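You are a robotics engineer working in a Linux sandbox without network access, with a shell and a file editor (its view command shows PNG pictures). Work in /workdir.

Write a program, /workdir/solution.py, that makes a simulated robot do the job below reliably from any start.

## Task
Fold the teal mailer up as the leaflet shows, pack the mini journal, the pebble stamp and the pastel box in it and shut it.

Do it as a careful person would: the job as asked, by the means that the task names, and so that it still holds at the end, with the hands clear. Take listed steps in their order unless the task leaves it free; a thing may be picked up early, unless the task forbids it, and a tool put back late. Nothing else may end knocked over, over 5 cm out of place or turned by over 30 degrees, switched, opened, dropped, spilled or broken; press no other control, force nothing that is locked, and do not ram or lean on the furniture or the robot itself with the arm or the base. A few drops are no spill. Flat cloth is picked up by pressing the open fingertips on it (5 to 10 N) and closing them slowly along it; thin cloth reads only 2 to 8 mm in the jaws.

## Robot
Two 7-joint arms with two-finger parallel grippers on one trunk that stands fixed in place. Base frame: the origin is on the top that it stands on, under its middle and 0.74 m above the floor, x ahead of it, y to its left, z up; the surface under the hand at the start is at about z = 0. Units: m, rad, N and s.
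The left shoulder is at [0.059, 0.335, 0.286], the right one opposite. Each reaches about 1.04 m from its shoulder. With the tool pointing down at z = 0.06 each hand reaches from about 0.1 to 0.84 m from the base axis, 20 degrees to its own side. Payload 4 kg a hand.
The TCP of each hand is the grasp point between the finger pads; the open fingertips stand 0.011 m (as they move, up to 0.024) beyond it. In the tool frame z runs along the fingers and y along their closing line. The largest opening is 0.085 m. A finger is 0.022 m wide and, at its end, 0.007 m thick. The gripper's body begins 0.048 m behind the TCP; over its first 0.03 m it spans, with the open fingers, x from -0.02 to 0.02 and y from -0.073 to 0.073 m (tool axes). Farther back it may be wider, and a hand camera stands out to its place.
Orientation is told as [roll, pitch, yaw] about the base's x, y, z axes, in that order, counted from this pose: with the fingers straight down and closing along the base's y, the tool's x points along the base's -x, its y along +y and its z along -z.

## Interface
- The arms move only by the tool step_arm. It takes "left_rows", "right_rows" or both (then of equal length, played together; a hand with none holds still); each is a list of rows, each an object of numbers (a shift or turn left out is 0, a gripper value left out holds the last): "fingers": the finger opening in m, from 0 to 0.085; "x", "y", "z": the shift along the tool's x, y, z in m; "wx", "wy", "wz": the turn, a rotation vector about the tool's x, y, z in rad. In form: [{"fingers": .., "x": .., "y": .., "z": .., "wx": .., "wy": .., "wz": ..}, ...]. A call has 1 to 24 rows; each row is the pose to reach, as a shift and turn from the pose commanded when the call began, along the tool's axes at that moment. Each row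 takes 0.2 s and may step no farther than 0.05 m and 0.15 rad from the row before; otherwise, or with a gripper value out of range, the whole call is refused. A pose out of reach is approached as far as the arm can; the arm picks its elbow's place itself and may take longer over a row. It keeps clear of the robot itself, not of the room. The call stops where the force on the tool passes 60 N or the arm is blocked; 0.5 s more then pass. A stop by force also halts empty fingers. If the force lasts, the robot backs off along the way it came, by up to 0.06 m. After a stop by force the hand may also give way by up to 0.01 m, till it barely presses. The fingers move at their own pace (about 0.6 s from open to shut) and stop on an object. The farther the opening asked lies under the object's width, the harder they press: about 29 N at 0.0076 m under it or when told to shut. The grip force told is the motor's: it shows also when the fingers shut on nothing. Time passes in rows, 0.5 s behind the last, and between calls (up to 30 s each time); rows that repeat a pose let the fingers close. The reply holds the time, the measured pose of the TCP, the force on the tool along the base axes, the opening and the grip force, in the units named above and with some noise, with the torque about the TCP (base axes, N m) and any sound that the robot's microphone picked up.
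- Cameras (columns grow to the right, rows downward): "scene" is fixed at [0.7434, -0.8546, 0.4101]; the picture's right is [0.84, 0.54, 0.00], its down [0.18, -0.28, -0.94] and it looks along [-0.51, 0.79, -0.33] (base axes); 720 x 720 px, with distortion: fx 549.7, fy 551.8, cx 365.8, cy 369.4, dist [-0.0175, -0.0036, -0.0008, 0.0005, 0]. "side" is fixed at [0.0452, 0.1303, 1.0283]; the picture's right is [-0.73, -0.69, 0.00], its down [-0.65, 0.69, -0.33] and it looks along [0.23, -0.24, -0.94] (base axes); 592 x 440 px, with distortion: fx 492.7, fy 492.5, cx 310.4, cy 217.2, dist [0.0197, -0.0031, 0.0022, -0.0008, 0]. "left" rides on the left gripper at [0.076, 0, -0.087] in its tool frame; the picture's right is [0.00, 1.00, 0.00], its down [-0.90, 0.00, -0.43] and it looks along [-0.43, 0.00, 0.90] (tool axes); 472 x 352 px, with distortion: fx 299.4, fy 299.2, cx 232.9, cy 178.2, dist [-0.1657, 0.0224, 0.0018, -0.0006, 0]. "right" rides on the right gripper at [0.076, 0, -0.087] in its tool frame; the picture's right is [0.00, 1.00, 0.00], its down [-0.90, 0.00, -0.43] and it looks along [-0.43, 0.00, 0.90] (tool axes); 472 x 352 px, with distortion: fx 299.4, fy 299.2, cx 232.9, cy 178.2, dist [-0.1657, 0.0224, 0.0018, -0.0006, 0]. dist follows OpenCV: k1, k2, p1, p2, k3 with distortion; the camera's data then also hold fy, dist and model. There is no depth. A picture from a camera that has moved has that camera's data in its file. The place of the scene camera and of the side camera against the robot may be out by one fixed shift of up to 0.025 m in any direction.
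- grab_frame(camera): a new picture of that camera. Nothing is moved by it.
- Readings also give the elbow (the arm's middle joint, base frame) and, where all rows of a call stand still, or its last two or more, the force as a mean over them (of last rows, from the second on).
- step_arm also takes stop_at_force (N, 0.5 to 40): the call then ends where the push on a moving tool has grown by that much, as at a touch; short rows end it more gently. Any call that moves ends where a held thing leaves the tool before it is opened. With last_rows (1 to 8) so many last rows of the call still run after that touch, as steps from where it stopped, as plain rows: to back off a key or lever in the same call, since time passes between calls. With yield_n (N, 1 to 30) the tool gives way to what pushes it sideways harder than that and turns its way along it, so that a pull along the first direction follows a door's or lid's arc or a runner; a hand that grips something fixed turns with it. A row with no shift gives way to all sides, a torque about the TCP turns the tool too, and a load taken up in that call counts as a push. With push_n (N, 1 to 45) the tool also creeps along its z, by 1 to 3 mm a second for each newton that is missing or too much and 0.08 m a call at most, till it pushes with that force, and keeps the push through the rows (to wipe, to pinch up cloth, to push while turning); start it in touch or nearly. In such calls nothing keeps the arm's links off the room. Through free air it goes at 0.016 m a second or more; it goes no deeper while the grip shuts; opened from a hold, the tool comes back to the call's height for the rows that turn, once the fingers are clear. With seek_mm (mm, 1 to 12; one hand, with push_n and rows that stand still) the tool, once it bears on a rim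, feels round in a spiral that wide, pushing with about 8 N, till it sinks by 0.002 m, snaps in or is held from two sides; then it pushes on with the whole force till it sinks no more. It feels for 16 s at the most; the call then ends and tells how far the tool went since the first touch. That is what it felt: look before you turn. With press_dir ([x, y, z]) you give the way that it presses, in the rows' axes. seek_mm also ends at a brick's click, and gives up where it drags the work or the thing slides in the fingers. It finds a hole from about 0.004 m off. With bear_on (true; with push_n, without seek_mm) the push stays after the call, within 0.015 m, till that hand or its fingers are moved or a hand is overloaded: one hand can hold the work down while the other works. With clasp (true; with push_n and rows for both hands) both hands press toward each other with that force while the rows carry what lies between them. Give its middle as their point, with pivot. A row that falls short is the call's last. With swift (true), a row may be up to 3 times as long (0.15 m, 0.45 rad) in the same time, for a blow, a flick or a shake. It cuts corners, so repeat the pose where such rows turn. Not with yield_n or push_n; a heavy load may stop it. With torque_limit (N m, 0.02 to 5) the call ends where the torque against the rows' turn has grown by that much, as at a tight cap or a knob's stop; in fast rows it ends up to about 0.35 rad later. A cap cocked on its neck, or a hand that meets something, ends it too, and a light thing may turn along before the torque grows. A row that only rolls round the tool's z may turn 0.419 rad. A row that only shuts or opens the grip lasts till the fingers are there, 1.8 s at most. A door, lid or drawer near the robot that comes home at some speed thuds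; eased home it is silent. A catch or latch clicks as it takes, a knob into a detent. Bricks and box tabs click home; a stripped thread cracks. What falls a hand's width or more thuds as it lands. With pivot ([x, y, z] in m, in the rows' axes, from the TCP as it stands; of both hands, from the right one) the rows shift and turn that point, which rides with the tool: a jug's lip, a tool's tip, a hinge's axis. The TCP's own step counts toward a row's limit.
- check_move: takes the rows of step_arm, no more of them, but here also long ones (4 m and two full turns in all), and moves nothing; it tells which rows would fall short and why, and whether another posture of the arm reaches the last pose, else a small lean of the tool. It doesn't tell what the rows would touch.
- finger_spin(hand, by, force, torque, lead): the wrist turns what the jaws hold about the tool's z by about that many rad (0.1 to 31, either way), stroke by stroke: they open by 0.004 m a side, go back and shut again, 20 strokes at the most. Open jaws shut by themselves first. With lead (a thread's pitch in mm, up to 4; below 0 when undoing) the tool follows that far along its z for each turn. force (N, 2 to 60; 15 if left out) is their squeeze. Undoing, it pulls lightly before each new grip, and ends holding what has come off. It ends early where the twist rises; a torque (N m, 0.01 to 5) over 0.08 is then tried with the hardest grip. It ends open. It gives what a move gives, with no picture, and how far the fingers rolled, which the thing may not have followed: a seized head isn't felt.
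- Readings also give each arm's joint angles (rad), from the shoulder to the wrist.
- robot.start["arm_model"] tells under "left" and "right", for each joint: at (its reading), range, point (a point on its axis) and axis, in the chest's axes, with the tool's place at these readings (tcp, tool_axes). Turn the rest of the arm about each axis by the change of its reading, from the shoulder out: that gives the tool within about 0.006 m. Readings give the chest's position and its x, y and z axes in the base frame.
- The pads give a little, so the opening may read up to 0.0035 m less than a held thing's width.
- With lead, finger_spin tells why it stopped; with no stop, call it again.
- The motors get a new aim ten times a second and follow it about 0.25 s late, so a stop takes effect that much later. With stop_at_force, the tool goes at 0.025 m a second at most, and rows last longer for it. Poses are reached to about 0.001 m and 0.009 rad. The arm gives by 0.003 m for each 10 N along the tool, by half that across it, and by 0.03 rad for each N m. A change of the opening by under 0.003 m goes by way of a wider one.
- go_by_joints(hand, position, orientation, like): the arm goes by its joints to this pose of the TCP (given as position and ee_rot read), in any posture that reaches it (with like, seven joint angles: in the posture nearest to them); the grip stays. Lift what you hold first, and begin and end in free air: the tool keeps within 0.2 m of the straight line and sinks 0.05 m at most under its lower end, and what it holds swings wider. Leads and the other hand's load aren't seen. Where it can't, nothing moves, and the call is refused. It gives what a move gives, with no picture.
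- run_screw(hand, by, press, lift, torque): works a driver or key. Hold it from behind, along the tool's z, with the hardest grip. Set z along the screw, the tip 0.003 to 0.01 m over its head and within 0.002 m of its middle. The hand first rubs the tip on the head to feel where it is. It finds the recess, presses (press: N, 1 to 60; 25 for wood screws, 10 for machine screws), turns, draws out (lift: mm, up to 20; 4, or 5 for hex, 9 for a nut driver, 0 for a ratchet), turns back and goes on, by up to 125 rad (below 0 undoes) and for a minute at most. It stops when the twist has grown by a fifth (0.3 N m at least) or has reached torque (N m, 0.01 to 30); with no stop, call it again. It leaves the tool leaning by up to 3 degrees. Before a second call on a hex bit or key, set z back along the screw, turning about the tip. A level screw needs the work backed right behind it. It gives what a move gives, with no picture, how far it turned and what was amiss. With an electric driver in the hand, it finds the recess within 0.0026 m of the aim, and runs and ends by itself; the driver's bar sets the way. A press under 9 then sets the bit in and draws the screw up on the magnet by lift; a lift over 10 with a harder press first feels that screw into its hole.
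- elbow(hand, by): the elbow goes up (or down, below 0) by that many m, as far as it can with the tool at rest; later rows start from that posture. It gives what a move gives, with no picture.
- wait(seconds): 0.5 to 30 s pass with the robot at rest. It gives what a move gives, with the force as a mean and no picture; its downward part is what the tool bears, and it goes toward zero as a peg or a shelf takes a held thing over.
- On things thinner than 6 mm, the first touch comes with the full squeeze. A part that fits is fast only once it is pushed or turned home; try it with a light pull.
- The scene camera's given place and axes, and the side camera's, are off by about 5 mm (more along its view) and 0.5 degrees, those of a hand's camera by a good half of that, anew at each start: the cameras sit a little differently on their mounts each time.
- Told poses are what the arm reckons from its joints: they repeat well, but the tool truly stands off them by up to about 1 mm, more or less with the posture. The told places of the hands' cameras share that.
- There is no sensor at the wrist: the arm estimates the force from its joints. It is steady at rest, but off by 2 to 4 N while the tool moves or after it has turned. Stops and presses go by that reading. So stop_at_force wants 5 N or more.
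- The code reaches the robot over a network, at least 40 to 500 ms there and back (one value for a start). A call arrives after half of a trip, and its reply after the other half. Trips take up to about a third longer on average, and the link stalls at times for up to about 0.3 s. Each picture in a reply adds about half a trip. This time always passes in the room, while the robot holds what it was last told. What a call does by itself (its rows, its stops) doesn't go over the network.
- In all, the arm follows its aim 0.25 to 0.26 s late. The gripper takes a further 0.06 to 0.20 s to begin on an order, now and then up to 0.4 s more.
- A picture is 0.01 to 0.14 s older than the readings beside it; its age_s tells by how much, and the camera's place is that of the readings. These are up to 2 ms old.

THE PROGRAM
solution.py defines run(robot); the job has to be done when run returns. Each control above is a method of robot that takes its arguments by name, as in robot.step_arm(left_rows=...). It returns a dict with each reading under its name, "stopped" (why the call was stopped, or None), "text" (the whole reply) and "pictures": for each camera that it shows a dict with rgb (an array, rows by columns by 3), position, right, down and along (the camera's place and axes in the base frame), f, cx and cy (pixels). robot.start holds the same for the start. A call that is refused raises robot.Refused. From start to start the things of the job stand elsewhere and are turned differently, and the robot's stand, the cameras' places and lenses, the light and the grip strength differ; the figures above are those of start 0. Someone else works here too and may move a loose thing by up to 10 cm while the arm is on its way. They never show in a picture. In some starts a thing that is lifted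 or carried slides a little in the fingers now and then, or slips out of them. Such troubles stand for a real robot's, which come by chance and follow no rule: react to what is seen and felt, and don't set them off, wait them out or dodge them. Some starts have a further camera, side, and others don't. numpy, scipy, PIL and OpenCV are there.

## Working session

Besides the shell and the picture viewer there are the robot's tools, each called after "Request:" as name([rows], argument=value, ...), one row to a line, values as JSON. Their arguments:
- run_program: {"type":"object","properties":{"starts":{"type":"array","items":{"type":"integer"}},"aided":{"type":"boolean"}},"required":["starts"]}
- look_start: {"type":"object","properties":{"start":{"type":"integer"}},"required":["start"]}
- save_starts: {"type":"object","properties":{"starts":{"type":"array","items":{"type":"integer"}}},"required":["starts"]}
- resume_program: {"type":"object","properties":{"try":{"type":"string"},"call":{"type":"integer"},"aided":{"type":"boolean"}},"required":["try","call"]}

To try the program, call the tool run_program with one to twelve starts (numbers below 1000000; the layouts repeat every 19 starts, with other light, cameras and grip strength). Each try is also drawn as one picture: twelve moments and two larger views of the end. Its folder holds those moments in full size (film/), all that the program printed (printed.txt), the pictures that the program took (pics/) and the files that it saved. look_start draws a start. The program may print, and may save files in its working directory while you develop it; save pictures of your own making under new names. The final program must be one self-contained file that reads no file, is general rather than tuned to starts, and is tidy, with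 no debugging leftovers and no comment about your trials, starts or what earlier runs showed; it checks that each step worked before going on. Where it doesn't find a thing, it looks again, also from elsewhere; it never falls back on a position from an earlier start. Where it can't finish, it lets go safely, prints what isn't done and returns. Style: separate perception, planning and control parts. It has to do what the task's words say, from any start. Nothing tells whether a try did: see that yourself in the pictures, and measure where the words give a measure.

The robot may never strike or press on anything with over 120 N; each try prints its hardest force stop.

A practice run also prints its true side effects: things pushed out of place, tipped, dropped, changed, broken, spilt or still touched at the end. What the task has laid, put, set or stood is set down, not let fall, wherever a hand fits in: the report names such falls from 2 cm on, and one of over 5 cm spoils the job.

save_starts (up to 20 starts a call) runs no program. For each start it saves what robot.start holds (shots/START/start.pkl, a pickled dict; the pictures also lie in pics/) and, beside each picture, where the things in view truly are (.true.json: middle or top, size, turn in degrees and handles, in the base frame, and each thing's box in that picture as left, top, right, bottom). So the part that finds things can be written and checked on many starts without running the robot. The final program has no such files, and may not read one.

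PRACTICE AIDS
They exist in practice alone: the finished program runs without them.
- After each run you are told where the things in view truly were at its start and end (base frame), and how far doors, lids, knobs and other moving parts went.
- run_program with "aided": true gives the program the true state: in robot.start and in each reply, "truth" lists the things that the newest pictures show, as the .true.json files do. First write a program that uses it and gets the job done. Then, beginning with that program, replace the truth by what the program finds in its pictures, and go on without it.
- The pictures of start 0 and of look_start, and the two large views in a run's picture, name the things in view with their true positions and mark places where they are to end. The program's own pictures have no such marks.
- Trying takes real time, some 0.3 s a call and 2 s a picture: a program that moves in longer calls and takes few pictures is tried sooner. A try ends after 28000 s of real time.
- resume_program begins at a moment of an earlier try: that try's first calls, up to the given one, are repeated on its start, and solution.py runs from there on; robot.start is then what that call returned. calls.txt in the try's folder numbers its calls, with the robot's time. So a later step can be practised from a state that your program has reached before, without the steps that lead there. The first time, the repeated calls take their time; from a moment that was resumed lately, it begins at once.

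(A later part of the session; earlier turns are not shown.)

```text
truly, at the start (base frame, m): teal mailer middle [0.272, -0.194, 0.002], turned 63.0 degrees; mini journal middle [0.021, 0.157, 0.015], turned 108.0 degrees; teal mailer inside top [0.269, -0.192, 0.003], turned 63.0 degrees; pebble stamp middle [0.124, 0.185, 0.016], turned 99.0 degrees; pastel box middle [0.22, 0.206, 0.015], turned 107.0 degrees; teal mailer right front ear middle [0.404, -0.126, 0.002], turned to -0.0 degrees (shut 90.0, open 0.0); teal mailer front wall middle [0.351, -0.233, 0.002], turned to 0.0 degrees (shut 90.0, open 0.0); teal mailer right outer wall middle [0.331, -0.078, 0.002], turned to -0.0 degrees (shut 90.0, open 0.0); teal mailer right wall top middle [0.347, -0.047, 0.002], turned to 0.0 degrees (shut 90.0, open 0.0); teal mailer right inner wall middle [0.362, -0.016, 0.002], turned to 0.0 degrees (shut 90.0, open 0.0); teal mailer left front ear middle [0.295, -0.34, 0.002], turned to -0.0 degrees (shut 90.0, open 0.0); teal mailer right back ear middle [0.249, -0.048, 0.002], turned to 0.0 degrees (shut 90.0, open 0.0); teal mailer back wall middle [0.194, -0.154, 0.002], turned to -0.0 degrees (shut 90.0, open 0.0); teal mailer left outer wall middle [0.214, -0.31, 0.002], turned to -0.0 degrees (shut 90.0, open 0.0); teal mailer left wall top middle [0.198, -0.341, 0.002], turned to 0.0 degrees (shut 90.0, open 0.0); teal mailer left back ear middle [0.141, -0.262, 0.002], turned to 0.0 degrees (shut 90.0, open 0.0)
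truly, at the end (base frame, m): teal mailer middle [0.347, -0.273, 0.002], turned 81.0 degrees; mini journal middle [0.349, -0.223, 0.012], turned -100.0 degrees; teal mailer inside top [0.343, -0.272, 0.003], turned 81.0 degrees; pebble stamp middle [0.336, -0.281, 0.013], turned 81.0 degrees; pastel box middle [0.331, -0.333, 0.012], turned 81.0 degrees; teal mailer tuck flap middle [0.232, -0.254, 0.176], turned to 56.8 degrees (shut 90.0, open 0.0); teal mailer left lid wing middle [0.261, -0.346, 0.122], turned to 92.7 degrees (shut 90.0, open 0.0); teal mailer lid middle [0.258, -0.258, 0.107], turned to -39.5 degrees (shut 90.0, open 0.0); teal mailer right lid wing middle [0.29, -0.176, 0.122], turned to 91.6 degrees (shut 90.0, open 0.0); teal mailer left wall top middle [0.332, -0.367, 0.064], turned to 92.1 degrees (shut 90.0, open 0.0); teal mailer front wall middle [0.403, -0.282, 0.033], turned to 90.0 degrees (shut 90.0, open 0.0); teal mailer right wall top middle [0.363, -0.179, 0.064], turned to 92.7 degrees (shut 90.0, open 0.0); teal mailer left front ear middle [0.363, -0.372, 0.032], turned to 89.5 degrees (shut 90.0, open 0.0); teal mailer left inner wall middle [0.332, -0.363, 0.033], turned to 87.3 degrees (shut 90.0, open 0.0); teal mailer left outer wall middle [0.331, -0.37, 0.033], turned to 89.6 degrees (shut 90.0, open 0.0); teal mailer back wall middle [0.292, -0.264, 0.033], turned to 90.4 degrees (shut 90.0, open 0.0)
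truly, parts that move: teal mailer right front ear turns from 90 (shut) to 0 (open) degrees: -0 at the start, -74.8 to 159.2 on the way, 89.5 at the end; teal mailer front wall turns from 90 (shut) to 0 (open) degrees: 0 at the start, 0 to 161.5 on the way, 90 at the end; teal mailer right outer wall turns from 90 (shut) to 0 (open) degrees: -0 at the start, -0.2 to 90.6 on the way, 89.6 at the end; teal mailer right wall top turns from 90 (shut) to 0 (open) degrees: 0 at the start, -0.6 to 99.1 on the way, 92.7 at the end; teal mailer right inner wall turns from 90 (shut) to 0 (open) degrees: 0 at the start, 0 to 98.5 on the way, 86.7 at the end; teal mailer left front ear turns from 90 (shut) to 0 (open) degrees: -0 at the start, -74.8 to 154.9 on the way, 89.5 at the end; teal mailer right back ear turns from 90 (shut) to 0 (open) degrees: 0 at the start, -76.4 to 151.8 on the way, 89.5 at the end; teal mailer back wall turns from 90 (shut) to 0 (open) degrees: -0 at the start, -0.1 to 160.5 on the way, 90.4 at the end

start 1705: the program ran to its end; ended at 1641 s after 1001 calls; force stops 2, the hardest at 60 N; side effects: none; picture: runs/047_start1705/film.png
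truly, at the start (base frame, m): teal mailer middle [0.456, 0.138, 0.002], turned 48.0 degrees; mini journal middle [0.784, 0.46, 0.015], turned -111.0 degrees; teal mailer inside top [0.453, 0.141, 0.003], turned 48.0 degrees; pebble stamp middle [0.687, 0.502, 0.016], turned -120.0 degrees; pastel box middle [0.599, 0.546, 0.015], turned -112.0 degrees; teal mailer left outer wall middle [0.37, 0.041, 0.002], turned to -0.0 degrees (shut 90.0, open 0.0); teal mailer left wall top middle [0.347, 0.015, 0.002], turned to 0.0 degrees (shut 90.0, open 0.0); teal mailer left back ear middle [0.312, 0.106, 0.002], turned to 0.0 degrees (shut 90.0, open 0.0); teal mailer left inner wall middle [0.324, -0.011, 0.002], turned to 0.0 degrees (shut 90.0, open 0.0); teal mailer left front ear middle [0.441, -0.009, 0.002], turned to -0.0 degrees (shut 90.0, open 0.0); leaflet middle [0.213, 0.62, 0.133], turned 44.0 degrees; teal mailer back wall middle [0.39, 0.197, 0.002], turned to -0.0 degrees (shut 90.0, open 0.0); teal mailer front wall middle [0.522, 0.08, 0.002], turned to 0.0 degrees (shut 90.0, open 0.0); teal mailer left lid wing middle [0.252, 0.172, 0.002], turned to 0.0 degrees (shut 90.0, open 0.0); teal mailer lid middle [0.326, 0.254, 0.002], turned to -0.0 degrees (shut 90.0, open 0.0); teal mailer right lid wing middle [0.399, 0.337, 0.002], turned to 0.0 degrees (shut 90.0, open 0.0)
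truly, at the end (base frame, m): teal mailer middle [0.475, 0.172, 0.002], turned 45.0 degrees; teal mailer right wall top middle [0.542, 0.239, 0.064], turned to 93.2 degrees (shut 90.0, open 0.0); teal mailer lid middle [0.475, 0.172, 0.062], turned to 91.2 degrees (shut 90.0, open 0.0); teal mailer back wall middle [0.436, 0.211, 0.033], turned to 91.2 degrees (shut 90.0, open 0.0); teal mailer right lid wing middle [0.535, 0.233, 0.039], turned to 93.9 degrees (shut 90.0, open 0.0); teal mailer right inner wall middle [0.54, 0.236, 0.033], turned to 86.1 degrees (shut 90.0, open 0.0); teal mailer right outer wall middle [0.545, 0.241, 0.033], turned to 89.6 degrees (shut 90.0, open 0.0); teal mailer left wall top middle [0.407, 0.105, 0.065], turned to 89.7 degrees (shut 90.0, open 0.0); teal mailer left inner wall middle [0.41, 0.107, 0.034], turned to 89.7 degrees (shut 90.0, open 0.0); teal mailer front wall middle [0.515, 0.131, 0.033], turned to 89.2 degrees (shut 90.0, open 0.0); teal mailer left outer wall middle [0.405, 0.102, 0.033], turned to 89.6 degrees (shut 90.0, open 0.0); leaflet middle [0.213, 0.62, 0.133], turned 44.0 degrees
truly, parts that move: teal mailer left outer wall turns from 90 (shut) to 0 (open) degrees: -0 at the start, -0.1 to 90.5 on the way, 89.6 at the end; teal mailer left wall top turns from 90 (shut) to 0 (open) degrees: 0 at the start, -0.1 to 99.4 on the way, 89.7 at the end; teal mailer left back ear turns from 90 (shut) to 0 (open) degrees: 0 at the start, -77.4 to 152.2 on the way, 89.5 at the end; teal mailer left inner wall turns from 90 (shut) to 0 (open) degrees: 0 at the start, 0 to 99.2 on the way, 89.7 at the end; teal mailer left front ear turns from 90 (shut) to 0 (open) degrees: -0 at the start, -68.6 to 154.7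 on the way, 89.5 at the end; teal mailer back wall turns from 90 (shut) to 0 (open) degrees: -0 at the start, -0.2 to 160.8 on the way, 91.2 at the end; teal mailer front wall turns from 90 (shut) to 0 (open) degrees: 0 at the start, 0 to 159.6 on the way, 89.2 at the end; teal mailer left lid wing turns from 90 (shut) to 0 (open) degrees: 0 at the start, 0 to 151.5 on the way, 89.7 at the end

start 1725: the program ran to its end; ended at 1616 s after 902 calls; force stops 0; side effects: none; picture: runs/047_start1725/film.png
truly, at the start (base frame, m): teal mailer middle [0.383, 0.242, 0.002], turned 62.0 degrees; mini journal middle [0.384, 0.523, 0.015], turned -121.0 degrees; teal mailer inside top [0.38, 0.243, 0.003], turned 62.0 degrees; pebble stamp middle [0.297, 0.583, 0.016], turned -130.0 degrees; pastel box middle [0.219, 0.643, 0.015], turned -122.0 degrees; teal mailer left front ear middle [0.404, 0.095, 0.002], turned to -0.0 degrees (shut 90.0, open 0.0); teal mailer left wall top middle [0.306, 0.096, 0.002], turned to 0.0 degrees (shut 90.0, open 0.0); teal mailer left inner wall middle [0.29, 0.066, 0.002], turned to 0.0 degrees (shut 90.0, open 0.0); teal mailer left outer wall middle [0.322, 0.127, 0.002], turned to -0.0 degrees (shut 90.0, open 0.0); teal mailer right inner wall middle [0.477, 0.417, 0.002], turned to 0.0 degrees (shut 90.0, open 0.0); narrow walnut board middle [0.306, 0.579, 0.003], turned -125.0 degrees; teal mailer right wall top middle [0.46, 0.387, 0.002], turned to 0.0 degrees (shut 90.0, open 0.0); teal mailer front wall middle [0.461, 0.2, 0.002], turned to 0.0 degrees (shut 90.0, open 0.0); teal mailer left back ear middle [0.25, 0.176, 0.002], turned to 0.0 degrees (shut 90.0, open 0.0); teal mailer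 right back ear middle [0.363, 0.388, 0.002], turned to 0.0 degrees (shut 90.0, open 0.0); teal mailer right outer wall middle [0.444, 0.356, 0.002], turned to -0.0 degrees (shut 90.0, open 0.0)
truly, at the end (base frame, m): teal mailer middle [0.388, 0.195, 0.002], turned 59.0 degrees; teal mailer right wall top middle [0.438, 0.277, 0.064], turned to 92.3 degrees (shut 90.0, open 0.0); teal mailer lid middle [0.387, 0.196, 0.062], turned to 92.1 degrees (shut 90.0, open 0.0); teal mailer right lid wing middle [0.431, 0.27, 0.039], turned to 91.8 degrees (shut 90.0, open 0.0); teal mailer right outer wall middle [0.439, 0.279, 0.033], turned to 89.6 degrees (shut 90.0, open 0.0); teal mailer right inner wall middle [0.436, 0.273, 0.033], turned to 87.0 degrees (shut 90.0, open 0.0); teal mailer back wall middle [0.34, 0.224, 0.033], turned to 90.3 degrees (shut 90.0, open 0.0); teal mailer tuck flap middle [0.434, 0.167, 0.032], turned to 87.4 degrees (shut 90.0, open 0.0); teal mailer front wall middle [0.437, 0.166, 0.033], turned to 90.1 degrees (shut 90.0, open 0.0); teal mailer left wall top middle [0.339, 0.114, 0.064], turned to 92.4 degrees (shut 90.0, open 0.0); teal mailer left inner wall middle [0.341, 0.117, 0.033], turned to 87.0 degrees (shut 90.0, open 0.0); teal mailer left outer wall middle [0.338, 0.111, 0.033], turned to 89.6 degrees (shut 90.0, open 0.0); narrow walnut board middle [0.306, 0.579, 0.003], turned -125.0 degrees
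truly, parts that move: teal mailer left front ear turns from 90 (shut) to 0 (open) degrees: -0 at the start, -69.9 to 154.2 on the way, 89.5 at the end; teal mailer left wall top turns from 90 (shut) to 0 (open) degrees: 0 at the start, -1.5 to 98.9 on the way, 92.4 at the end; teal mailer left inner wall turns from 90 (shut) to 0 (open) degrees: 0 at the start, 0 to 98.5 on the way, 87 at the end; teal mailer left outer wall turns from 90 (shut) to 0 (open) degrees: -0 at the start, -0.2 to 90.5 on the way, 89.6 at the end; teal mailer right inner wall turns from 90 (shut) to 0 (open) degrees: 0 at the start, 0 to 98.9 on the way, 87 at the end; teal mailer right wall top turns from 90 (shut) to 0 (open) degrees: 0 at the start, -0.6 to 98.9 on the way, 92.3 at the end; teal mailer front wall turns from 90 (shut) to 0 (open) degrees: 0 at the start, 0 to 160 on the way, 90.1 at the end; teal mailer left back ear turns from 90 (shut) to 0 (open) degrees: 0 at the start, -75.1 to 151.9 on the way, 89.5 at the end

start 1746: the program ran to its end; ended at 1458 s after 864 calls; force stops 0; side effects: none; picture: runs/047_start1746/film.png
truly, at the start (base frame, m): teal mailer middle [0.345, -0.194, 0.002], turned 85.0 degrees; mini journal middle [0.374, 0.113, 0.015], turned -161.0 degrees; teal mailer inside top [0.341, -0.193, 0.003], turned 85.0 degrees; pebble stamp middle [0.345, 0.215, 0.016], turned -170.0 degrees; pastel box middle [0.323, 0.311, 0.015], turned -162.0 degrees; teal mailer right front ear middle [0.441, -0.081, 0.002], turned to -0.0 degrees (shut 90.0, open 0.0); teal mailer front wall middle [0.432, -0.201, 0.002], turned to 0.0 degrees (shut 90.0, open 0.0); teal mailer right outer wall middle [0.356, -0.064, 0.002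], turned to -0.0 degrees (shut 90.0, open 0.0); teal mailer right wall top middle [0.359, -0.029, 0.002], turned to 0.0 degrees (shut 90.0, open 0.0); teal mailer right inner wall middle [0.361, 0.005, 0.002], turned to 0.0 degrees (shut 90.0, open 0.0); narrow walnut board middle [0.349, 0.206, 0.003], turned -165.0 degrees; teal mailer right back ear middle [0.268, -0.067, 0.002], turned to 0.0 degrees (shut 90.0, open 0.0); teal mailer back wall middle [0.257, -0.187, 0.002], turned to -0.0 degrees (shut 90.0, open 0.0); teal mailer left front ear middle [0.422, -0.32, 0.002], turned to -0.0 degrees (shut 90.0, open 0.0); teal mailer left outer wall middle [0.334, -0.323, 0.002], turned to -0.0 degrees (shut 90.0, open 0.0); teal mailer left wall top middle [0.331, -0.358, 0.002], turned to 0.0 degrees (shut 90.0, open 0.0)
truly, at the end (base frame, m): teal mailer middle [0.369, -0.252, 0.002], turned 82.0 degrees; teal mailer left wall top middle [0.357, -0.347, 0.064], turned to 92.6 degrees (shut 90.0, open 0.0); teal mailer lid middle [0.369, -0.252, 0.062], turned to 91.2 degrees (shut 90.0, open 0.0); teal mailer left front ear middle [0.389, -0.351, 0.032], turned to 89.6 degrees (shut 90.0, open 0.0); teal mailer left inner wall middle [0.357, -0.343, 0.033], turned to 86.8 degrees (shut 90.0, open 0.0); teal mailer left outer wall middle [0.356, -0.35, 0.033], turned to 89.6 degrees (shut 90.0, open 0.0); teal mailer front wall middle [0.426, -0.26, 0.033], turned to 88.3 degrees (shut 90.0, open 0.0); teal mailer tuck flap middle [0.423, -0.259, 0.032], turned to 88.4 degrees (shut 90.0, open 0.0); teal mailer right wall top middle [0.382, -0.158, 0.064], turned to 92.7 degrees (shut 90.0, open 0.0); teal mailer back wall middle [0.314, -0.245, 0.033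], turned to 91.2 degrees (shut 90.0, open 0.0); teal mailer right lid wing middle [0.38, -0.167, 0.039], turned to 92.5 degrees (shut 90.0, open 0.0); teal mailer right inner wall middle [0.382, -0.162, 0.033], turned to 86.7 degrees (shut 90.0, open 0.0); teal mailer right outer wall middle [0.383, -0.155, 0.033], turned to 89.6 degrees (shut 90.0, open 0.0); narrow walnut board middle [0.349, 0.206, 0.003], turned -165.0 degrees
truly, parts that move: teal mailer right front ear turns from 90 (shut) to 0 (open) degrees: -0 at the start, -71.7 to 157.1 on the way, 89.5 at the end; teal mailer front wall turns from 90 (shut) to 0 (open) degrees: 0 at the start, 0 to 160.6 on the way, 88.3 at the end; teal mailer right outer wall turns from 90 (shut) to 0 (open) degrees: -0 at the start, -0.2 to 90.5 on the way, 89.6 at the end; teal mailer right wall top turns from 90 (shut) to 0 (open) degrees: 0 at the start, -1.5 to 94 on the way, 92.7 at the end; teal mailer right inner wall turns from 90 (shut) to 0 (open) degrees: 0 at the start, 0 to 99.7 on the way, 86.7 at the end; teal mailer right back ear turns from 90 (shut) to 0 (open) degrees: 0 at the start, -75.9 to 151.8 on the way, 89.5 at the end; teal mailer back wall turns from 90 (shut) to 0 (open) degrees: -0 at the start, -0 to 160.3 on the way, 91.2 at the end; teal mailer left front ear turns from 90 (shut) to 0 (open) degrees: -0 at the start, -71.7 to 152.4 on the way, 89.6 at the end

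start 1766: the program ran to its end; ended at 2159 s after 1178 calls; force stops 3, the hardest at 60 N; side effects: none; picture: runs/047_start1766/film.png
truly, at the start (base frame, m): teal mailer middle [0.254, -0.146, 0.002], turned 119.0 degrees; mini journal middle [0.113, 0.161, 0.015], turned 76.0 degrees; teal mailer inside top [0.25, -0.148, 0.003], turned 119.0 degrees; pebble stamp middle [0.214, 0.13, 0.016], turned 67.0 degrees; pastel box middle [0.306, 0.096, 0.015], turned 75.0 degrees; teal mailer left front ear middle [0.388, -0.209, 0.002], turned to -0.0 degrees (shut 90.0, open 0.0); teal mailer right front ear middle [0.271, 0.001, 0.002], turned to -0.0 degrees (shut 90.0, open 0.0); narrow walnut board middle [0.204, 0.131, 0.003], turned 72.0 degrees; teal mailer left outer wall middle [0.317, -0.26, 0.002], turned to -0.0 degrees (shut 90.0, open 0.0); teal mailer left wall top middle [0.334, -0.291, 0.002], turned to 0.0 degrees (shut 90.0, open 0.0); teal mailer front wall middle [0.331, -0.104, 0.002], turned to 0.0 degrees (shut 90.0, open 0.0); teal mailer left inner wall middle [0.351, -0.32, 0.002], turned to 0.0 degrees (shut 90.0, open 0.0); teal mailer left back ear middle [0.236, -0.293, 0.002], turned to 0.0 degrees (shut 90.0, open 0.0); teal mailer right wall top middle [0.174, -0.002, 0.002], turned to 0.0 degrees (shut 90.0, open 0.0); teal mailer right inner wall middle [0.157, 0.028, 0.002], turned to 0.0 degrees (shut 90.0, open 0.0); teal mailer right outer wall middle [0.191, -0.033, 0.002], turned to -0.0 degrees (shut 90.0, open 0.0)
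truly, at the end (base frame, m): teal mailer middle [0.261, -0.098, 0.002], turned -149.0 degrees; mini journal middle [0.224, -0.103, 0.012], turned -150.0 degrees; pebble stamp middle [0.275, -0.097, 0.013], turned -152.0 degrees; teal mailer lid middle [0.269, -0.11, 0.097], turned to 56.3 degrees (shut 90.0, open 0.0); teal mailer tuck flap middle [0.236, -0.055, 0.149], turned to -10.4 degrees (shut 90.0, open 0.0); teal mailer back wall middle [0.291, -0.147, 0.033], turned to 87.7 degrees (shut 90.0, open 0.0); teal mailer left lid wing middle [0.336, -0.054, 0.078], turned to 92.2 degrees (shut 90.0, open 0.0); teal mailer right lid wing middle [0.188, -0.142, 0.078], turned to 91.8 degrees (shut 90.0, open 0.0); teal mailer left wall top middle [0.343, -0.049, 0.064], turned to 91.4 degrees (shut 90.0, open 0.0); teal mailer right wall top middle [0.18, -0.146, 0.065], turned to 90.2 degrees (shut 90.0, open 0.0); teal mailer right back ear middle [0.196, -0.174, 0.033], turned to 89.5 degrees (shut 90.0, open 0.0); teal mailer left inner wall middle [0.34, -0.051, 0.033], turned to 88.0 degrees (shut 90.0, open 0.0); teal mailer left outer wall middle [0.346, -0.047, 0.033], turned to 89.6 degrees (shut 90.0, open 0.0); teal mailer right inner wall middle [0.183, -0.144, 0.034], turned to 89.1 degrees (shut 90.0, open 0.0); teal mailer right outer wall middle [0.177, -0.148, 0.033], turned to 89.5 degrees (shut 90.0, open 0.0)
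truly, parts that move: teal mailer left front ear turns from 90 (shut) to 0 (open) degrees: -0 at the start, -52.9 to 151.4 on the way, 89.5 at the end; teal mailer right front ear turns from 90 (shut) to 0 (open) degrees: -0 at the start, -52.9 to 153.1 on the way, 89.5 at the end; teal mailer left outer wall turns from 90 (shut) to 0 (open) degrees: -0 at the start, -0.2 to 90.5 on the way, 89.6 at the end; teal mailer left wall top turns from 90 (shut) to 0 (open) degrees: 0 at the start, 0 to 99.4 on the way, 91.4 at the end; teal mailer front wall turns from 90 (shut) to 0 (open) degrees: 0 at the start, 0 to 154.9 on the way, 89.3 at the end; teal mailer left inner wall turns from 90 (shut) to 0 (open) degrees: 0 at the start, 0 to 108.3 on the way, 88 at the end; teal mailer left back ear turns from 90 (shut) to 0 (open) degrees: 0 at the start, -77.1 to 153.1 on the way, 89.5 at the end; teal mailer right wall top turns from 90 (shut) to 0 (open) degrees: 0 at the start, -2.5 to 95.8 on the way, 90.2 at the end

start 1768: the program ran to its end; ended at 1232 s after 513 calls; force stops 2, the hardest at 60 N; side effects: none; picture: runs/047_start1768/film.png
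truly, at the start (base frame, m): teal mailer middle [0.144, -0.129, 0.002], turned 83.0 degrees; mini journal middle [0.404, 0.225, 0.015], turned -11.0 degrees; teal mailer inside top [0.14, -0.129, 0.003], turned 83.0 degrees; pebble stamp middle [0.378, 0.123, 0.016], turned -20.0 degrees; pastel box middle [0.348, 0.029, 0.015], turned -12.0 degrees; narrow walnut board middle [0.379, 0.133, 0.003], turned -15.0 degrees; teal mailer front wall middle [0.232, -0.14, 0.002], turned to 0.0 degrees (shut 90.0, open 0.0); teal mailer right front ear middle [0.245, -0.021, 0.002], turned to -0.0 degrees (shut 90.0, open 0.0); teal mailer left front ear middle [0.216, -0.259, 0.002], turned to -0.0 degrees (shut 90.0, open 0.0); teal mailer right inner wall middle [0.168, 0.068, 0.002], turned to 0.0 degrees (shut 90.0, open 0.0); teal mailer right wall top middle [0.164, 0.034, 0.002], turned to 0.0 degrees (shut 90.0, open 0.0); teal mailer right outer wall middle [0.16, 0.0, 0.002], turned to -0.0 degrees (shut 90.0, open 0.0)
truly, at the end (base frame, m): teal mailer middle [-0.079, -0.152, 0.002], turned 163.0 degrees; mini journal middle [0.404, 0.225, 0.015], turned -11.0 degrees; teal mailer inside top [-0.08, -0.155, 0.003], turned 163.0 degrees; pebble stamp middle [0.378, 0.123, 0.016], turned -20.0 degrees; pastel box middle [0.348, 0.029, 0.015], turned -12.0 degrees; narrow walnut board middle [0.379, 0.133, 0.003], turned -15.0 degrees
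truly, parts that move: teal mailer front wall turns from 90 (shut) to 0 (open) degrees: 0 at the start, 0 to 159.4 on the way, 90 at the end; teal mailer right front ear turns from 90 (shut) to 0 (open) degrees: -0 at the start, -68.1 to 0.4 on the way, -36.4 at the end; teal mailer left front ear turns from 90 (shut) to 0 (open) degrees: -0 at the start, -68.1 to 0.4 on the way, -36.4 at the end; teal mailer right inner wall turns from 90 (shut) to 0 (open) degrees: 0 at the start, 0 to 0 on the way, -0 at the end; teal mailer right wall top turns from 90 (shut) to 0 (open) degrees: 0 at the start, -0.1 to 1.8 on the way, 1.3 at the end; teal mailer right outer wall turns from 90 (shut) to 0 (open) degrees: -0 at the start, -0.2 to 0.3 on the way, 0.2 at the end; teal mailer right back ear turns from 90 (shut) to 0 (open) degrees: 0 at the start, -76.8 to 0.6 on the way, -43.7 at the end; teal mailer back wall turns from 90 (shut) to 0 (open) degrees: -0 at the start, -0 to 160.6 on the way, 84.4 at the end
```

```bash
cd /workdir; for f in runs/047*/log.txt; do n=$(grep -n "## shut the lid" $f | head -1 | cut -d: -f1); [ -z "$n" ] && continue; echo "${f:14:4} $(tail -n +$((n+1)) $f | head -24 | grep -v '^   L$' | sed 's/fit [0-9.]* //; s/d0\.[0-9]//; s/real.*//' | tr -s ' ' | tr '\n' ' ' | cut -c1-620)"; done; echo; n=$(grep -n "## pack mini" runs/047_start1685/log.txt | head -1 | cut -d: -f1); tail -n +$n runs/047_start1685/log.txt | grep -v '^   L$' | cut -c1-140 | head -70; tail -4 runs/047_start1685/log.txt | cut -c1-200
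```

```text
1312  OFFSET 13  margin 2 right  SLIDE from [ 0.178 -0.112 1.383]  [-1.4 -0.4 0.3] |   [-1.4 0.4 -0.2] | BOX 185 -108 90.0  SLID to [ 0.185 -0.109 1.567] t2070  margin 18 right  [-1.1 -0.3 -0.2] |   H28/14  [-1.2 -0.2 -0.3] |   [-0.3 -0.1 -0.3] | back=91 lid=54 tuck=54 BOX 183 -106 89.1  [-0.8 -0.4 -0.3] |   fit BAD 0.01 [-0.8 -0.4 -0.3] |   [-0.8 -0.4 -0.3] |   VERDICT False 54 true 53.9 Attempt 1 failed: couldn't shut the lid ## shut the lid call 1200 t2170   margin 29 left  [-1.5 0.1 -0.2] |   H32/13  [-1.5 0.1 -0.3] |   [-1.1 0.2 -0.3] | lid=92 liw=86 tuck=88 
1334  OFFSET 13  margin 28 right  [0.7 0.7 0.3] |   H37/14  [0.9 1.1 0.3] |   [1.8 0. 0.7] tuck:114/52 rlw:76/91 | tuck=52 lid=54 back=91 front=91 BOX 413 -181 36.0  [1.6 0.5 0.4] rlw:75/91 lfe:79/90 | tuck=54  fit BAD 0.01 [1.6 0.5 0.4] rlw:75/91 lfe:79/90 |   [1.6 0.4 0.4] rlw:75/91 lfe:79/90 |   VERDICT False 55 true 53.9 Attempt 1 failed: couldn't shut the lid ## shut the lid call 948 t1634   margin 29 left  [1.2 1.1 0.1] |   H29/15  [ 1.4 1.4 -0.1] | tilt1  [ 1.3 2.3 -0.3] | tuck=88 lid=91 front=89  VERDICT True 90 true 91.2 The mailer is folded, packed and shut. ## end call 977 t1690   min -3 54 z3 yaw-0 tilt0; 
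1430  OFFSET 13  margin 27 left  [-1.9 -0.4 -0.1] |   H39/12  [-1.9 -1.3 -0. ] |   [-0.7 1.3 -0.5] lid:100/81 | front=84 lid=81 tuck=91 BOX 340 -271 -16.7  VERDICT True 100 true 81.2  MISMATCH The mailer is folded, packed and shut. ## end call 931 t1564   min -8 50 z3 yaw-0 tilt0; pas -6 -61 z3 yaw-0 tilt0; peb -8 -9 z3 yaw-1 tilt0 
1617  OFFSET -4  margin 29 right  [1.3 4.5 0.1] |   H29/13  [1.3 4.5 0. ] |   [1.8 5.1 0.1] | tuck=88 lid=91 back=91  VERDICT True 90 true 91.2 The mailer is folded, packed and shut. ## end call 944 t1614   min 1 49 z3 yaw0 tilt0; pas 0 -55 z3 yaw0 tilt0; peb -6 -2 z3 yaw0 tilt0 
1637  OFFSET 7  margin 28 right  [-1.9 0.5 0.6] |   H36/13  [-1.7 0.3 0.6] |   [-0.1 -1. 0.2] rfe:79/90 | back=91 lid=91 tuck=88  VERDICT True 90 true 91.2 The mailer is folded, packed and shut. ## end call 948 t1726   min -0 52 z3 yaw-1 tilt0; pas -3 -59 z3 yaw1 tilt0; peb -16 -8 z3 yaw0 tilt0 
1659  OFFSET 7  margin 7 right  SLIDE from [ 0.358 -0.295 -0.104]  [ 1.7 -1.2 0.4] |   [-0.3 -0.8 0.1] | BOX 366 -286 -8.2  SLID to [ 0.366 -0.287 -0.141] t1682  margin 13 right  [ 1.5 -0.8 0.3] |   H25/15  [ 1.6 -1.1 0.3] |   [ 2.8 -2.3 0.4] | tuck=48 lid=55 front=91 liw=87 BOX 371 -289 -6.3  [ 4.8 -1. -0.1] | lid=54 BOX 366 -288 -6.3  fit BAD 0.02 [ 4.8 -1. -0.1] |   [ 4.8 -1. -0.1] |   VERDICT False 57 true 53.8 Attempt 1 failed: couldn't shut the lid ## shut the lid call 1058 t1771   margin 30 right  [ 2.1 -1.5 0.4] |   H25/16  [ 2.2 -1.4 0.5] |   [ 2. -1.3 0.3] | tuck=88 lid=91 front=89 BOX 370 -292 -4.6 
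1705  OFFSET 0  margin 29 right  [-0.1 -0.2 -0.2] |   H26/14  [-0.4 0.2 -0.4] |   [-0.1 -0.4 -0.1] lfe:78/90 | back=91 lid=91 tuck=88  VERDICT True 90 true 91.2 The mailer is folded, packed and shut. ## end call 1000 t1640   min -2 45 z3 yaw0 tilt0; pas -4 -58 z3 yaw0 tilt0; peb -4 -6 z3 yaw0 tilt0 
1725  OFFSET 0  margin 29 right  [-0.4 0.9 0.2] |   H34/15  [-0.1 1. 0.3] |   [-0.4 -0.2 0.2] | back=90 lid=92 tuck=87 BOX 388 195 -31.0  VERDICT True 91 true 92.1 The mailer is folded, packed and shut. ## end call 901 t1616   min -6 55 z3 yaw0 tilt0; pas 0 -56 z3 yaw0 tilt0; peb -10 -5 z3 yaw1 tilt0 
1746  OFFSET 7  margin 25 left  [ 0.5 -1.8 -0.1] |   H33/13  [ 0.6 -2.1 -0.1] |   [ 1.8 -2.4 0.2] | lid=91 tuck=88  VERDICT True 89 true 91.2 The mailer is folded, packed and shut. ## end call 863 t1458   min -5 51 z3 yaw-1 tilt0; pas -2 -61 z3 yaw-0 tilt0; peb -8 -10 z3 yaw-0 tilt0 
1766  OFFSET 13  margin 29 left  [-1.8 1.5 0.3] |   H37/12  [-1.4 1.6 0.2] |   [-3.3 0.6 0.4] rlw:82/93 | lwt=92 rwt=91 riw=89 lid=47 BOX 290 -90 -127.2  [-3.2 0.6 0.2] rlw:81/93 llw:80/93 |   fit BAD 0.02 [-3.2 0.6 0.2] rlw:81/93 llw:80/93 |   [-3.3 0.7 0.2] rlw:82/93 |   VERDICT False 46 true 47.3 Attempt 1 failed: couldn't shut the lid ## shut the lid call 1086 t1933   margin 30 left  [-3.5 0.8 -0.1] rlw:82/93 |   H36/14  [-3.5 0.7 0. ] rlw:82/93 |   [-2.4 0.3 0.2] tuck:73/-5 | lid=64 tuck=-5 BOX 299 -81 -133.1  fit BAD 0.31 [ -5.5 -42.8 106.2] lid:63/23 tuck:73/-11 | lid=23 tuck=-11 BOX 261 -97 121.0  fit BAD 0.31

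## pack mini journal  call 637 t1338 real 2345
   find mini journal ['left', 'scene', 'side'] 0.73 [-1.6 -1.4  0. ]
   fit 0.03 [ 1.9 -2.8  0.1] d0.6 | 
   find mini journal ['right'] 0.87 [-1.6 -1.4  0. ]
   fit 0.02 [ 1.3 -2.  -0.1] d0.6 | 
   . give [0 0 0] w55 z28 stopped in row 10 (right hand): the force on the tool changed by as much as was asked; the commanded pose now lies
     min -7 17 z3 yaw-1 tilt1; pas -202 452 z6 yaw26 tilt0; peb -294 416 z6 yaw18 tilt0
   fit 0.03 [ 1.3 -2.2 -0.2] d0.6 | 
   find mini journal ['left', 'scene', 'side'] 0.88 [ 0.   1.1 -0.5]
   margin 30 left
   fit 0.04 [ 1.1 -0.7 -0.1] d0.5 | 
   fit 0.05 [ 1.1 -0.5 -0.1] d0.5 | 
   find mini journal ['left', 'scene', 'side'] 0.87 [0.7 0.9 1. ]
     min -6 47 z3 yaw-1 tilt0; pas -204 452 z6 yaw26 tilt0; peb -295 415 z6 yaw18 tilt0
## pack pastel box  call 709 t1486 real 2562
   find pastel box ['left', 'scene', 'side'] 0.87 [-0.4  1.   1. ]
   fit 0.04 [ 2.2 -3.1 -0. ] d0.6 | 
   find pastel box ['right'] 0.89 [-0.6 -0.1  1. ]
   fit 0.03 [ 1.2 -2.  -0. ] d0.6 | 
   . give [0 0 0] w40 z33 stopped in row 10 (right hand): the force on the tool changed by as much as was asked; the commanded pose now lies
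     min -6 47 z3 yaw-1 tilt0; pas -6 -24 z3 yaw-1 tilt0; peb -294 416 z6 yaw18 tilt0
   fit 0.04 [ 1.3 -2.  -0.1] d0.6 | 
   find pastel box ['right', 'scene', 'side'] 0.72 [ 0.5 -1.  -0.5]
   margin 30 left
   fit 0.05 [ 1.2 -0.6 -0.1] d0.5 | 
   fit 0.05 [ 1.2 -0.7 -0.1] d0.5 | 
   find pastel box ['left', 'scene', 'side'] 0.66 [-0.3 -1.7  0. ]
     min -6 47 z3 yaw-1 tilt0; pas -6 -57 z3 yaw0 tilt0; peb -295 415 z6 yaw18 tilt0
## pack pebble stamp  call 778 t1629 real 2775
   find pebble stamp ['left', 'scene', 'side'] 0.88 [-0.6 -0.6  0. ]
   fit 0.04 [ 2.2 -3.1 -0. ] d0.6 | 
   find pebble stamp ['right'] 0.82 [ 0.4 -0.6  0. ]
   . give [0 0 0] w24 stopped in row 17 (right hand): the held thing left the tool; the commanded pose is now the measured one
     min -6 47 z3 yaw-1 tilt0; pas -6 -57 z3 yaw0 tilt0; peb -295 416 z6 yaw18 tilt0
Attempt 1 failed: stopped in row 17 (right hand): the held thing left the tool; the commanded pose is now the measured one
## pack pebble stamp  call 806 t1697 real 2856
   find pebble stamp ['right', 'scene', 'side'] 0.78 [ 0.2 -0.5 -1.5]
   fit 0.05 [ 1.7 -1.  -0. ] d0.5 | 
   find pebble stamp ['left'] 0.74 [ 0.2 -0.5 -1.5]
     min -6 47 z3 yaw-1 tilt0; pas -6 -57 z3 yaw0 tilt0; peb -173 306 z0 yaw12 tilt0
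Attempt 2 failed: the pebble stamp isn't in the hand
## pack pebble stamp  call 829 t1747 real 2914
   find pebble stamp ['left', 'scene', 'side'] 0.78 [ 0.1 -1.  -1. ]
   fit 0.05 [ 1.7 -1.1 -0.1] d0.5 | 
   find pebble stamp ['left'] 0.74 [ 0.1 -1.  -1. ]
   fit 0.04 [ 1.2 -0.6 -0.2] d0.5 | 
   . give [0 0 0] w36 z38 stopped in row 8 (left hand): the force on the tool changed by as much as was asked; the commanded pose now lies o
     min -6 47 z3 yaw-0 tilt0; pas -6 -58 z3 yaw0 tilt0; peb -10 -10 z8 yaw0 tilt0
   fit 0.05 [ 1.4 -1.  -0.1] d0.5 | 
   find pebble stamp ['left', 'scene', 'side'] 0.82 [-0.4 -0.4  0. ]
     min -6 50 z3 yaw-1 tilt0; pas -6 -62 z3 yaw0 tilt0; peb -10 -10 z3 yaw0 tilt0
## clear mini journal  call 872 t1824 real 3017
   fit 0.03 [ 1.8 -1.6  0. ] d0.6 | 
   find mini journal ['left', 'scene', 'side'] 0.87 [0.2 1.  1. ]
   over2.3
   fit 0.03 [ 1.8 -1.6  0. ] d0.6 | 
   find mini journal ['left', 'scene', 'side'] 0.87 [0.2 1.  1. ]
     min -6 50 z3 yaw-1 tilt0; pas -6 -62 z3 yaw0 tilt0; peb -10 -10 z3 yaw0 tilt0
## clear pastel box  call 888 t1837 real 3044
   fit 0.03 [ 1.8 -1.6  0. ] d0.6 | 
   find pastel box ['left', 'scene', 'side'] 0.58 None
   find pastel box ['left', 'scene', 'side'] 0.60 None
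Attempt 1 failed: the pastel box doesn't show
## clear pastel box  call 900 t1847 real 3070
   fit 0.02 [ 1.8 -1.6  0. ] d0.6 | 
   find pastel box ['left', 'scene', 'side'] 0.58 None
   find pastel box ['left', 'scene', 'side'] 0.58 None
Attempt 2 failed: the pastel box doesn't show
## clear pastel box  call 912 t1858 real 3092
   fit 0.03 [ 1.8 -1.6  0. ] d0.6 | 
Attempt 6 failed: the pastel box doesn't show
Stopped (too many failed attempts). Not done: pack it, shut it.
## end  call 965 t1918 real 3200
 min -6 50 z3 yaw-1 tilt0; pas -6 -62 z3 yaw0 tilt0; peb -10 -10 z3 yaw0 tilt0
```

```bash
cd /workdir; python3 dev/lg2.py runs/047_start1768 | sed 's/<[^>]*>//g' | cut -c1-2600; grep -h "REFUSED" runs/047*/log.txt | sort | uniq -c | cut -c1-220; grep "Attempt\|push failed" runs/047*/log.txt | cut -c15-120
```

```text
== runs/047_start1768
calibrate False 6 [-8.1 -5.7 -0.2]  f:journal 0.88 [0.2 0.8 -1. ] f:pastel 0.71 [1.2 -0.9 1.5] f:stamp 0.88 [2. 0.3 0.5] f:board 0.66 [0.8 3.5 0. ] calibrate True 12 [0.6 -0.6 -0.2]  REFUSED go_by_joints it found no way there; nothing moved REFUSED go_by_joints it found no way there; nothing moved REFUSED go_by_joints it found no way there; nothing moved REFUSED go_by_joints it found no way there; nothing moved . w0 right hand out of reach, approached as far as the arm can: row 3 (row 3: the arm would meet the robot's body; short by 0.015 m and 0.035 rad) f:journal 0.86 [2. 0.6 -1. ] f:pastel 0.69 [3.2 0. 0. ] f:stamp 0.86 [2.9 -0.7 -1. ] f:board 0.68 [2.3 0.6 0. ] m25r lever31 m11l lever4 
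#prise front wall c96 m25r lever31 BOX 144 -129 -6.7 H35/16 B38 BOX 145 -131 -6.9 . w0 stopped in row 8 (left hand): FORCE 60 N H35/16 Attempt 1 failed: stopped in row 8 (left hand): FORCE 60 N 
#prise front wall c127 BOX 140 -133 -5.5 L L VF0 m25r lever31 H36/16 B39 . w0 stopped in row 8 (left hand): FORCE 60 N H36/16 Attempt 2 failed: stopped in row 8 (left hand): FORCE 60 N 
#prise front wall c172 BOX 132 -135 -3.9 L L VF1 m26r lever10 H37/16 B40 front=53 VT54 
#prise tuck flap c218 m9l lever14 H42/13 B42 tuck=54 BOX 132 -137 -3.5 VT53 
#raise back wall c239 m-29l SLIDE from [0.131 -0.138 -0.062] BOX 38 -208 9.8 SLID to [0.037 -0.209 0.167] t621 m4l SLIDE from [0.037 -0.209 0.167] BOX 46 -118 21.2 SLID to [0.046 -0.119 0.366] t656 m18r H35/16 back=46 tuck=18 VT46 
#crease back wall c299 m-4r SLIDE from [0.044 -0.119 0.371] REFUSED go_by_joints it found no way there; nothing moved REFUSED go_by_joints it found no way there; nothing moved REFUSED go_by_joints it found no way there; nothing moved REFUSED go_by_joints it found no way there; nothing moved REFUSED go_by_joints it found no way there; nothing moved REFUSED go_by_joints it found no way there; nothing moved REFUSED go_by_joints it found no way there; nothing moved REFUSED go_by_joints it found no way there; nothing moved REFUSED go_by_joints it found no way there; nothing moved REFUSED go_by_joints it found no way there; nothing moved REFUSED go_by_joints it found no way there; nothing moved REFUSED go_by_joints it found no way there; nothing moved REFUSED go_by_joints it found no way there; nothing moved REFUSED go_by_joints it found no way there; nothing moved back=44 BOX -64 -200 42.3 BOX -91 -193 50.9 SLID to [-0.092 -0.194 0.886] t844 m10r REFUSED go_by_joints it found no way there; nothing moved REFUSED go_by_joints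 it found no way there; nothing moved H38/20  P37/11 -4 back=92 lid=-34 lbe=-44 tuck=17 VT90 
#crease front wall c385 m12l rbe=-44 H38/16 rwt=2 P11/0 -24 left hand out of reach, approached as far as the arm can: row 15 (row 15: the arm would meet the other arm; short by 0.004 m and 0.0 rad) H37/16 Attempt 1 failed: out of the left hand's reach 
#crease front wall c405 front=72 BOX -92 -195 50.0 L L VF73 m12l H38/16 P10/7 -0  front=95 rfe=-36 lfe=-36 BOX -96 -199 48.3 VT93 
#fold right front ear c459 m-1000N SLIDE from [-0.098 -0.2 0.835] SLID to [-0.098 -0.2 0.835] t1091 m-1000N SLIDE from [-0.098 -0.2 0.835] SLID to [-0.098 -0.2 0.835] t1091 m-1000N SLIDE from [-0.098 -0.2 0.835]   front=89 back=85 BOX -85 -157 67.6  BOX -79 -152 73.1 Attempt 1 failed: no hand can slide the mailer 
#fold right front ear c498 m-1000N SLIDE from [-0.081 -0.153 1.276] SLID to [-0.081 -0.153 1.276] t1189 m-1000N SLIDE from [-0.081 -0.153 1.276] Attempt 2 failed: no hand can slide the mailer 
#fold right front ear c498 m-1000N SLIDE from [-0.081 -0.153 1.276] Attempt 3 failed: no hand can slide the mailer 
#fold right front ear c498 m-1000N SLIDE from [-0.081 -0.153 1.276] Attempt 4 failed: no hand can slide the mailer 
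#fold right front ear c498 m-1000N SLIDE from [-0.081 -0.153 1.276] Attempt 5 failed: no hand can slide the mailer 
#fold right front ear c498 m-1000N SLIDE from [-0.081 -0.153 1.276] Attempt 6 failed: no hand can slide the mailer Stopped (too many failed attempts). Not done: fold it up, pack it, shut it. 
#end c502 
     50    REFUSED go_by_joints it found no way there; nothing moved
1312/log.txt:Attempt 1 failed: stopped in row 9 (left hand): the force on the tool passed its limit at 60 
1312/log.txt:Attempt 2 failed: stopped in row 8 (left hand): the force on the tool passed its limit at 60 
1312/log.txt:Attempt 1 failed: out of the right hand's reach
1312/log.txt:Attempt 1 failed: stopped in row 12 (left hand): the force on the tool passed its limit at 60
1312/log.txt:Attempt 1 failed: couldn't shut the lid
1334/log.txt:Attempt 1 failed: couldn't shut the lid
1430/log.txt:Attempt 1 failed: stopped in row 1 (right hand): the held thing left the tool; the commanded 
1637/log.txt:Attempt 1 failed: no way to bring the mini journal into the mailer
1659/log.txt:Attempt 1 failed: stopped in row 10 (left hand): the force on the tool passed its limit at 60
1659/log.txt:Attempt 1 failed: couldn't shut the lid
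1685/log.txt:Attempt 1 failed: stopped in row 17 (right hand): the held thing left the tool; the commanded
1685/log.txt:Attempt 2 failed: the pebble stamp isn't in the hand
1685/log.txt:Attempt 1 failed: the pastel box doesn't show
1685/log.txt:Attempt 2 failed: the pastel box doesn't show
1685/log.txt:Attempt 3 failed: the pastel box doesn't show
1685/log.txt:Attempt 4 failed: the pastel box doesn't show
1685/log.txt:Attempt 5 failed: the pastel box doesn't show
1685/log.txt:Attempt 6 failed: the pastel box doesn't show
1705/log.txt:Attempt 1 failed: stopped in row 8 (right hand): the force on the tool passed its limit at 60
1705/log.txt:Attempt 2 failed: stopped in row 8 (right hand): the force on the tool passed its limit at 60
1766/log.txt:Attempt 1 failed: stopped in row 9 (left hand): the force on the tool passed its limit at 60 
1766/log.txt:Attempt 2 failed: stopped in row 9 (left hand): the force on the tool passed its limit at 60 
1766/log.txt:Attempt 3 failed: stopped in row 8 (left hand): the force on the tool passed its limit at 60 
1766/log.txt:Attempt 1 failed: couldn't shut the lid
1766/log.txt:Attempt 2 failed: couldn't shut the lid
1766/log.txt:Attempt 3 failed: the mailer isn't where it was
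1768/log.txt:Attempt 1 failed: stopped in row 8 (left hand): the force on the tool passed its limit at 60 
1768/log.txt:Attempt 2 failed: stopped in row 8 (left hand): the force on the tool passed its limit at 60 
1768/log.txt:Attempt 1 failed: out of the left hand's reach
1768/log.txt:Attempt 1 failed: no hand can slide the mailer
1768/log.txt:Attempt 2 failed: no hand can slide the mailer
1768/log.txt:Attempt 3 failed: no hand can slide the mailer
1768/log.txt:Attempt 4 failed: no hand can slide the mailer
1768/log.txt:Attempt 5 failed: no hand can slide the mailer
1768/log.txt:Attempt 6 failed: no hand can slide the mailer
```

```bash
cd /workdir; cat dev/rp.py dev/st.py | cut -c1-260; for s in 1312 1705 1659 1637; do awk '/^##/{h=$0} /Attempt/{sub(/ +t[0-9].*/,"",h); print "'$s'",h, substr($0,18,44)}' runs/047_start$s/log.txt; done; grep -c REFUSED runs/047*/log.txt | tr '\n' ' '; grep -h "out of reach" runs/047_start1312/log.txt | cut -c1-220; grep  "SLID to\|^##" runs/047_start1312/log.txt | grep -B1 SLID | cut -c1-60 | tr '\n' ' '
```

```text
"""replay helpers for recorded runs"""
exec(open('/workdir/dev/off.py').read())
def records(f):
    out=[]
    with open(f,'rb') as h:
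        while True:
            try: out.append(pickle.load(h))
            except Exception: return out
class Run:
    def __init__(s,d):
        s.d=d if '/' in d else glob.glob('/workdir/runs/'+d)[0]; s.files=sorted(glob.glob(s.d+'/rec*.pkl')); st=records(s.files[0])[0]
        s.arms={h:Arm(st['arm_model'][h],np.array(st['chest position'])) for h in HANDS}
    def view(s,r,mount=None):
        shape=np.vstack([s.arms[h].outward_shape(r['q'][h],r['w'][h]) for h in HANDS])
        v=View(r['camera'],dict(r['pic'],rgb=cv2.imdecode(r['jpg'],1)),r['mount'] if mount is None else mount,shape); h=r.get('loaded')
        if h: v.overlook(np.append(s.arms[h].forward(r['q'][h])[0]-.015*Z,.058))
        return v
    def batches(s,k):
        R=[r for r in records(s.files[k]) if 'batch' in r]
        return [list(g) for _,g in itertools.groupby(R,key=lambda r:r['batch'])]
    def views(s,b): return [s.view(r) for r in b]
def short(n): return {'lid':'lid','tuck flap':'tuck','front wall':'front','back wall':'back'}.get(n) or ''.join(w[0] for w in n.split())
STEPS={s.name:s for s in folding_steps()+[shutting_step({'lid':-35,'tuck flap':57})]}
"""planner state of a recorded run: P,r=state('028_start506',call)"""
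import os
exec(open('/workdir/dev/rp.py').read())
def state(name,call=10**9):
    R=Run(name); cache='/workdir/tmp/fullroom_%s.pkl'%name
    if not os.path.exists(cache):
        S=[r for b in R.batches(0) for r in b]; first=next(b for j in range(1,len(R.files)) for b in R.batches(j)); mounts={r['camera']:r['mount'] for r in S+first}
        views=[R.view(r,mounts[r['camera']]) for r in S]; m=Mailer(*first[0]['belief'],0.0005)
        fixed=[v for v in views if v.camera not in HANDS]; nf=len({v.camera for v in fixed}); around=[v for v in views if v.camera in HANDS][-4:]
        pickle.dump(Room(views,m,find_board(around[:2]+fixed[-nf:],m.middle(),0.65)).__dict__,open(cache,'wb'))
    room=Room.__new__(Room); room.__dict__=pickle.load(open(cache,'rb'))
    r=[r for f in R.files[1:] for r in records(f) if r['call']<=call][-1]
    return Planner(R.arms,room),r
def roommap(room,shapes,fn='/workdir/tmp/m.png'):
    im=np.full(MAP_CELLS.shape[:2]+(3,),255,np.uint8); im[room.support(MAP_CELLS)>0]=(200,255,200); im[(MAP_CELLS@room.axes)[...,0]>room.front]=(150,150,150); im[room.clearance(MAP_CELLS+.005*Z)<=0]=(80,80,200)
    im=cv2.resize(im,None,fx=4,fy=4,interpolation=0); px=lambda P:np.int32(((P-MAP_CORNER)/CELL+.5)[...,1::-1]*4)
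    for y in(-.335,0,.335): cv2.circle(im,px(np.array([.059*abs(y)/.335,y,0])).tolist(),20,(0,0,0),1)
    for (pl,folds),c in zip(shapes,itertools.cycle([(200,120,0),(0,140,255),(200,0,200)])):
        for n,(A,s) in panel_frames(folds).items(): cv2.polylines(im,[px(to_world(pl,panel_corners(n)@A.T+s))],1,c)
    cv2.imwrite(fn,im[140:620,100:860])
1312 ## prise the front wall  call 90  stopped in row 9 (left hand): the force on 
1312 ## prise the front wall  call 123  stopped in row 8 (left hand): the force on 
1312 ## prise the tuck flap  call 216  out of the right hand's reach
1312 ## fold the left lid wing  call 837  stopped in row 12 (left hand): the force on
1312 ## shut the lid  call 1137  couldn't shut the lid
1705 ## prise the front wall  call 76  stopped in row 8 (right hand): the force on
1705 ## prise the front wall  call 104  stopped in row 8 (right hand): the force on
1659 ## prise the front wall  call 106  stopped in row 10 (left hand): the force on
1659 ## shut the lid  call 999  couldn't shut the lid
1637 ## pack mini journal  call 661  no way to bring the mini journal into the m
runs/047_start1312/log.txt:26 runs/047_start1334/log.txt:0 runs/047_start1430/log.txt:0 runs/047_start1617/log.txt:0 runs/047_start1637/log.txt:0 runs/047_start1659/log.txt:0 runs/047_start1685/log.txt:4 runs/047_start1705/log.txt:0 runs/047_start1725/log.txt:0 runs/047_start1746/log.txt:0 runs/047_start1766/log.txt:0 runs/047_start1768/log.txt:20    . give [0 0 0] w0 right hand out of reach, approached as far as the arm can: row 1 (row 1: the arm would meet the other arm; short by 0.016 m and 0.035 rad)
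## raise the back wall  call 261 t558 real 997    SLID to [ 0.235  0.375 -1.388] t635 -- ## fold the right front ear  call 388 t800 real 1502    SLID to [ 0.282  0.34  -1.101] t837 -- ## fold the left front ear  call 454 t908 real 1711    SLID to [ 0.179 -0.137  1.386] t976 -- ## prise the right inner wall  call 650 t1260 real 2358    SLID to [ 0.247 -0.079  0.669] t1295 -- ## fold the right lid wing  call 790 t1478 real 2827    SLID to [ 0.183 -0.108  1.43 ] t1510 -- ## shut the lid  call 1137 t2030 real 3805    SLID to [ 0.185 -0.109  1.567] t2070 
```

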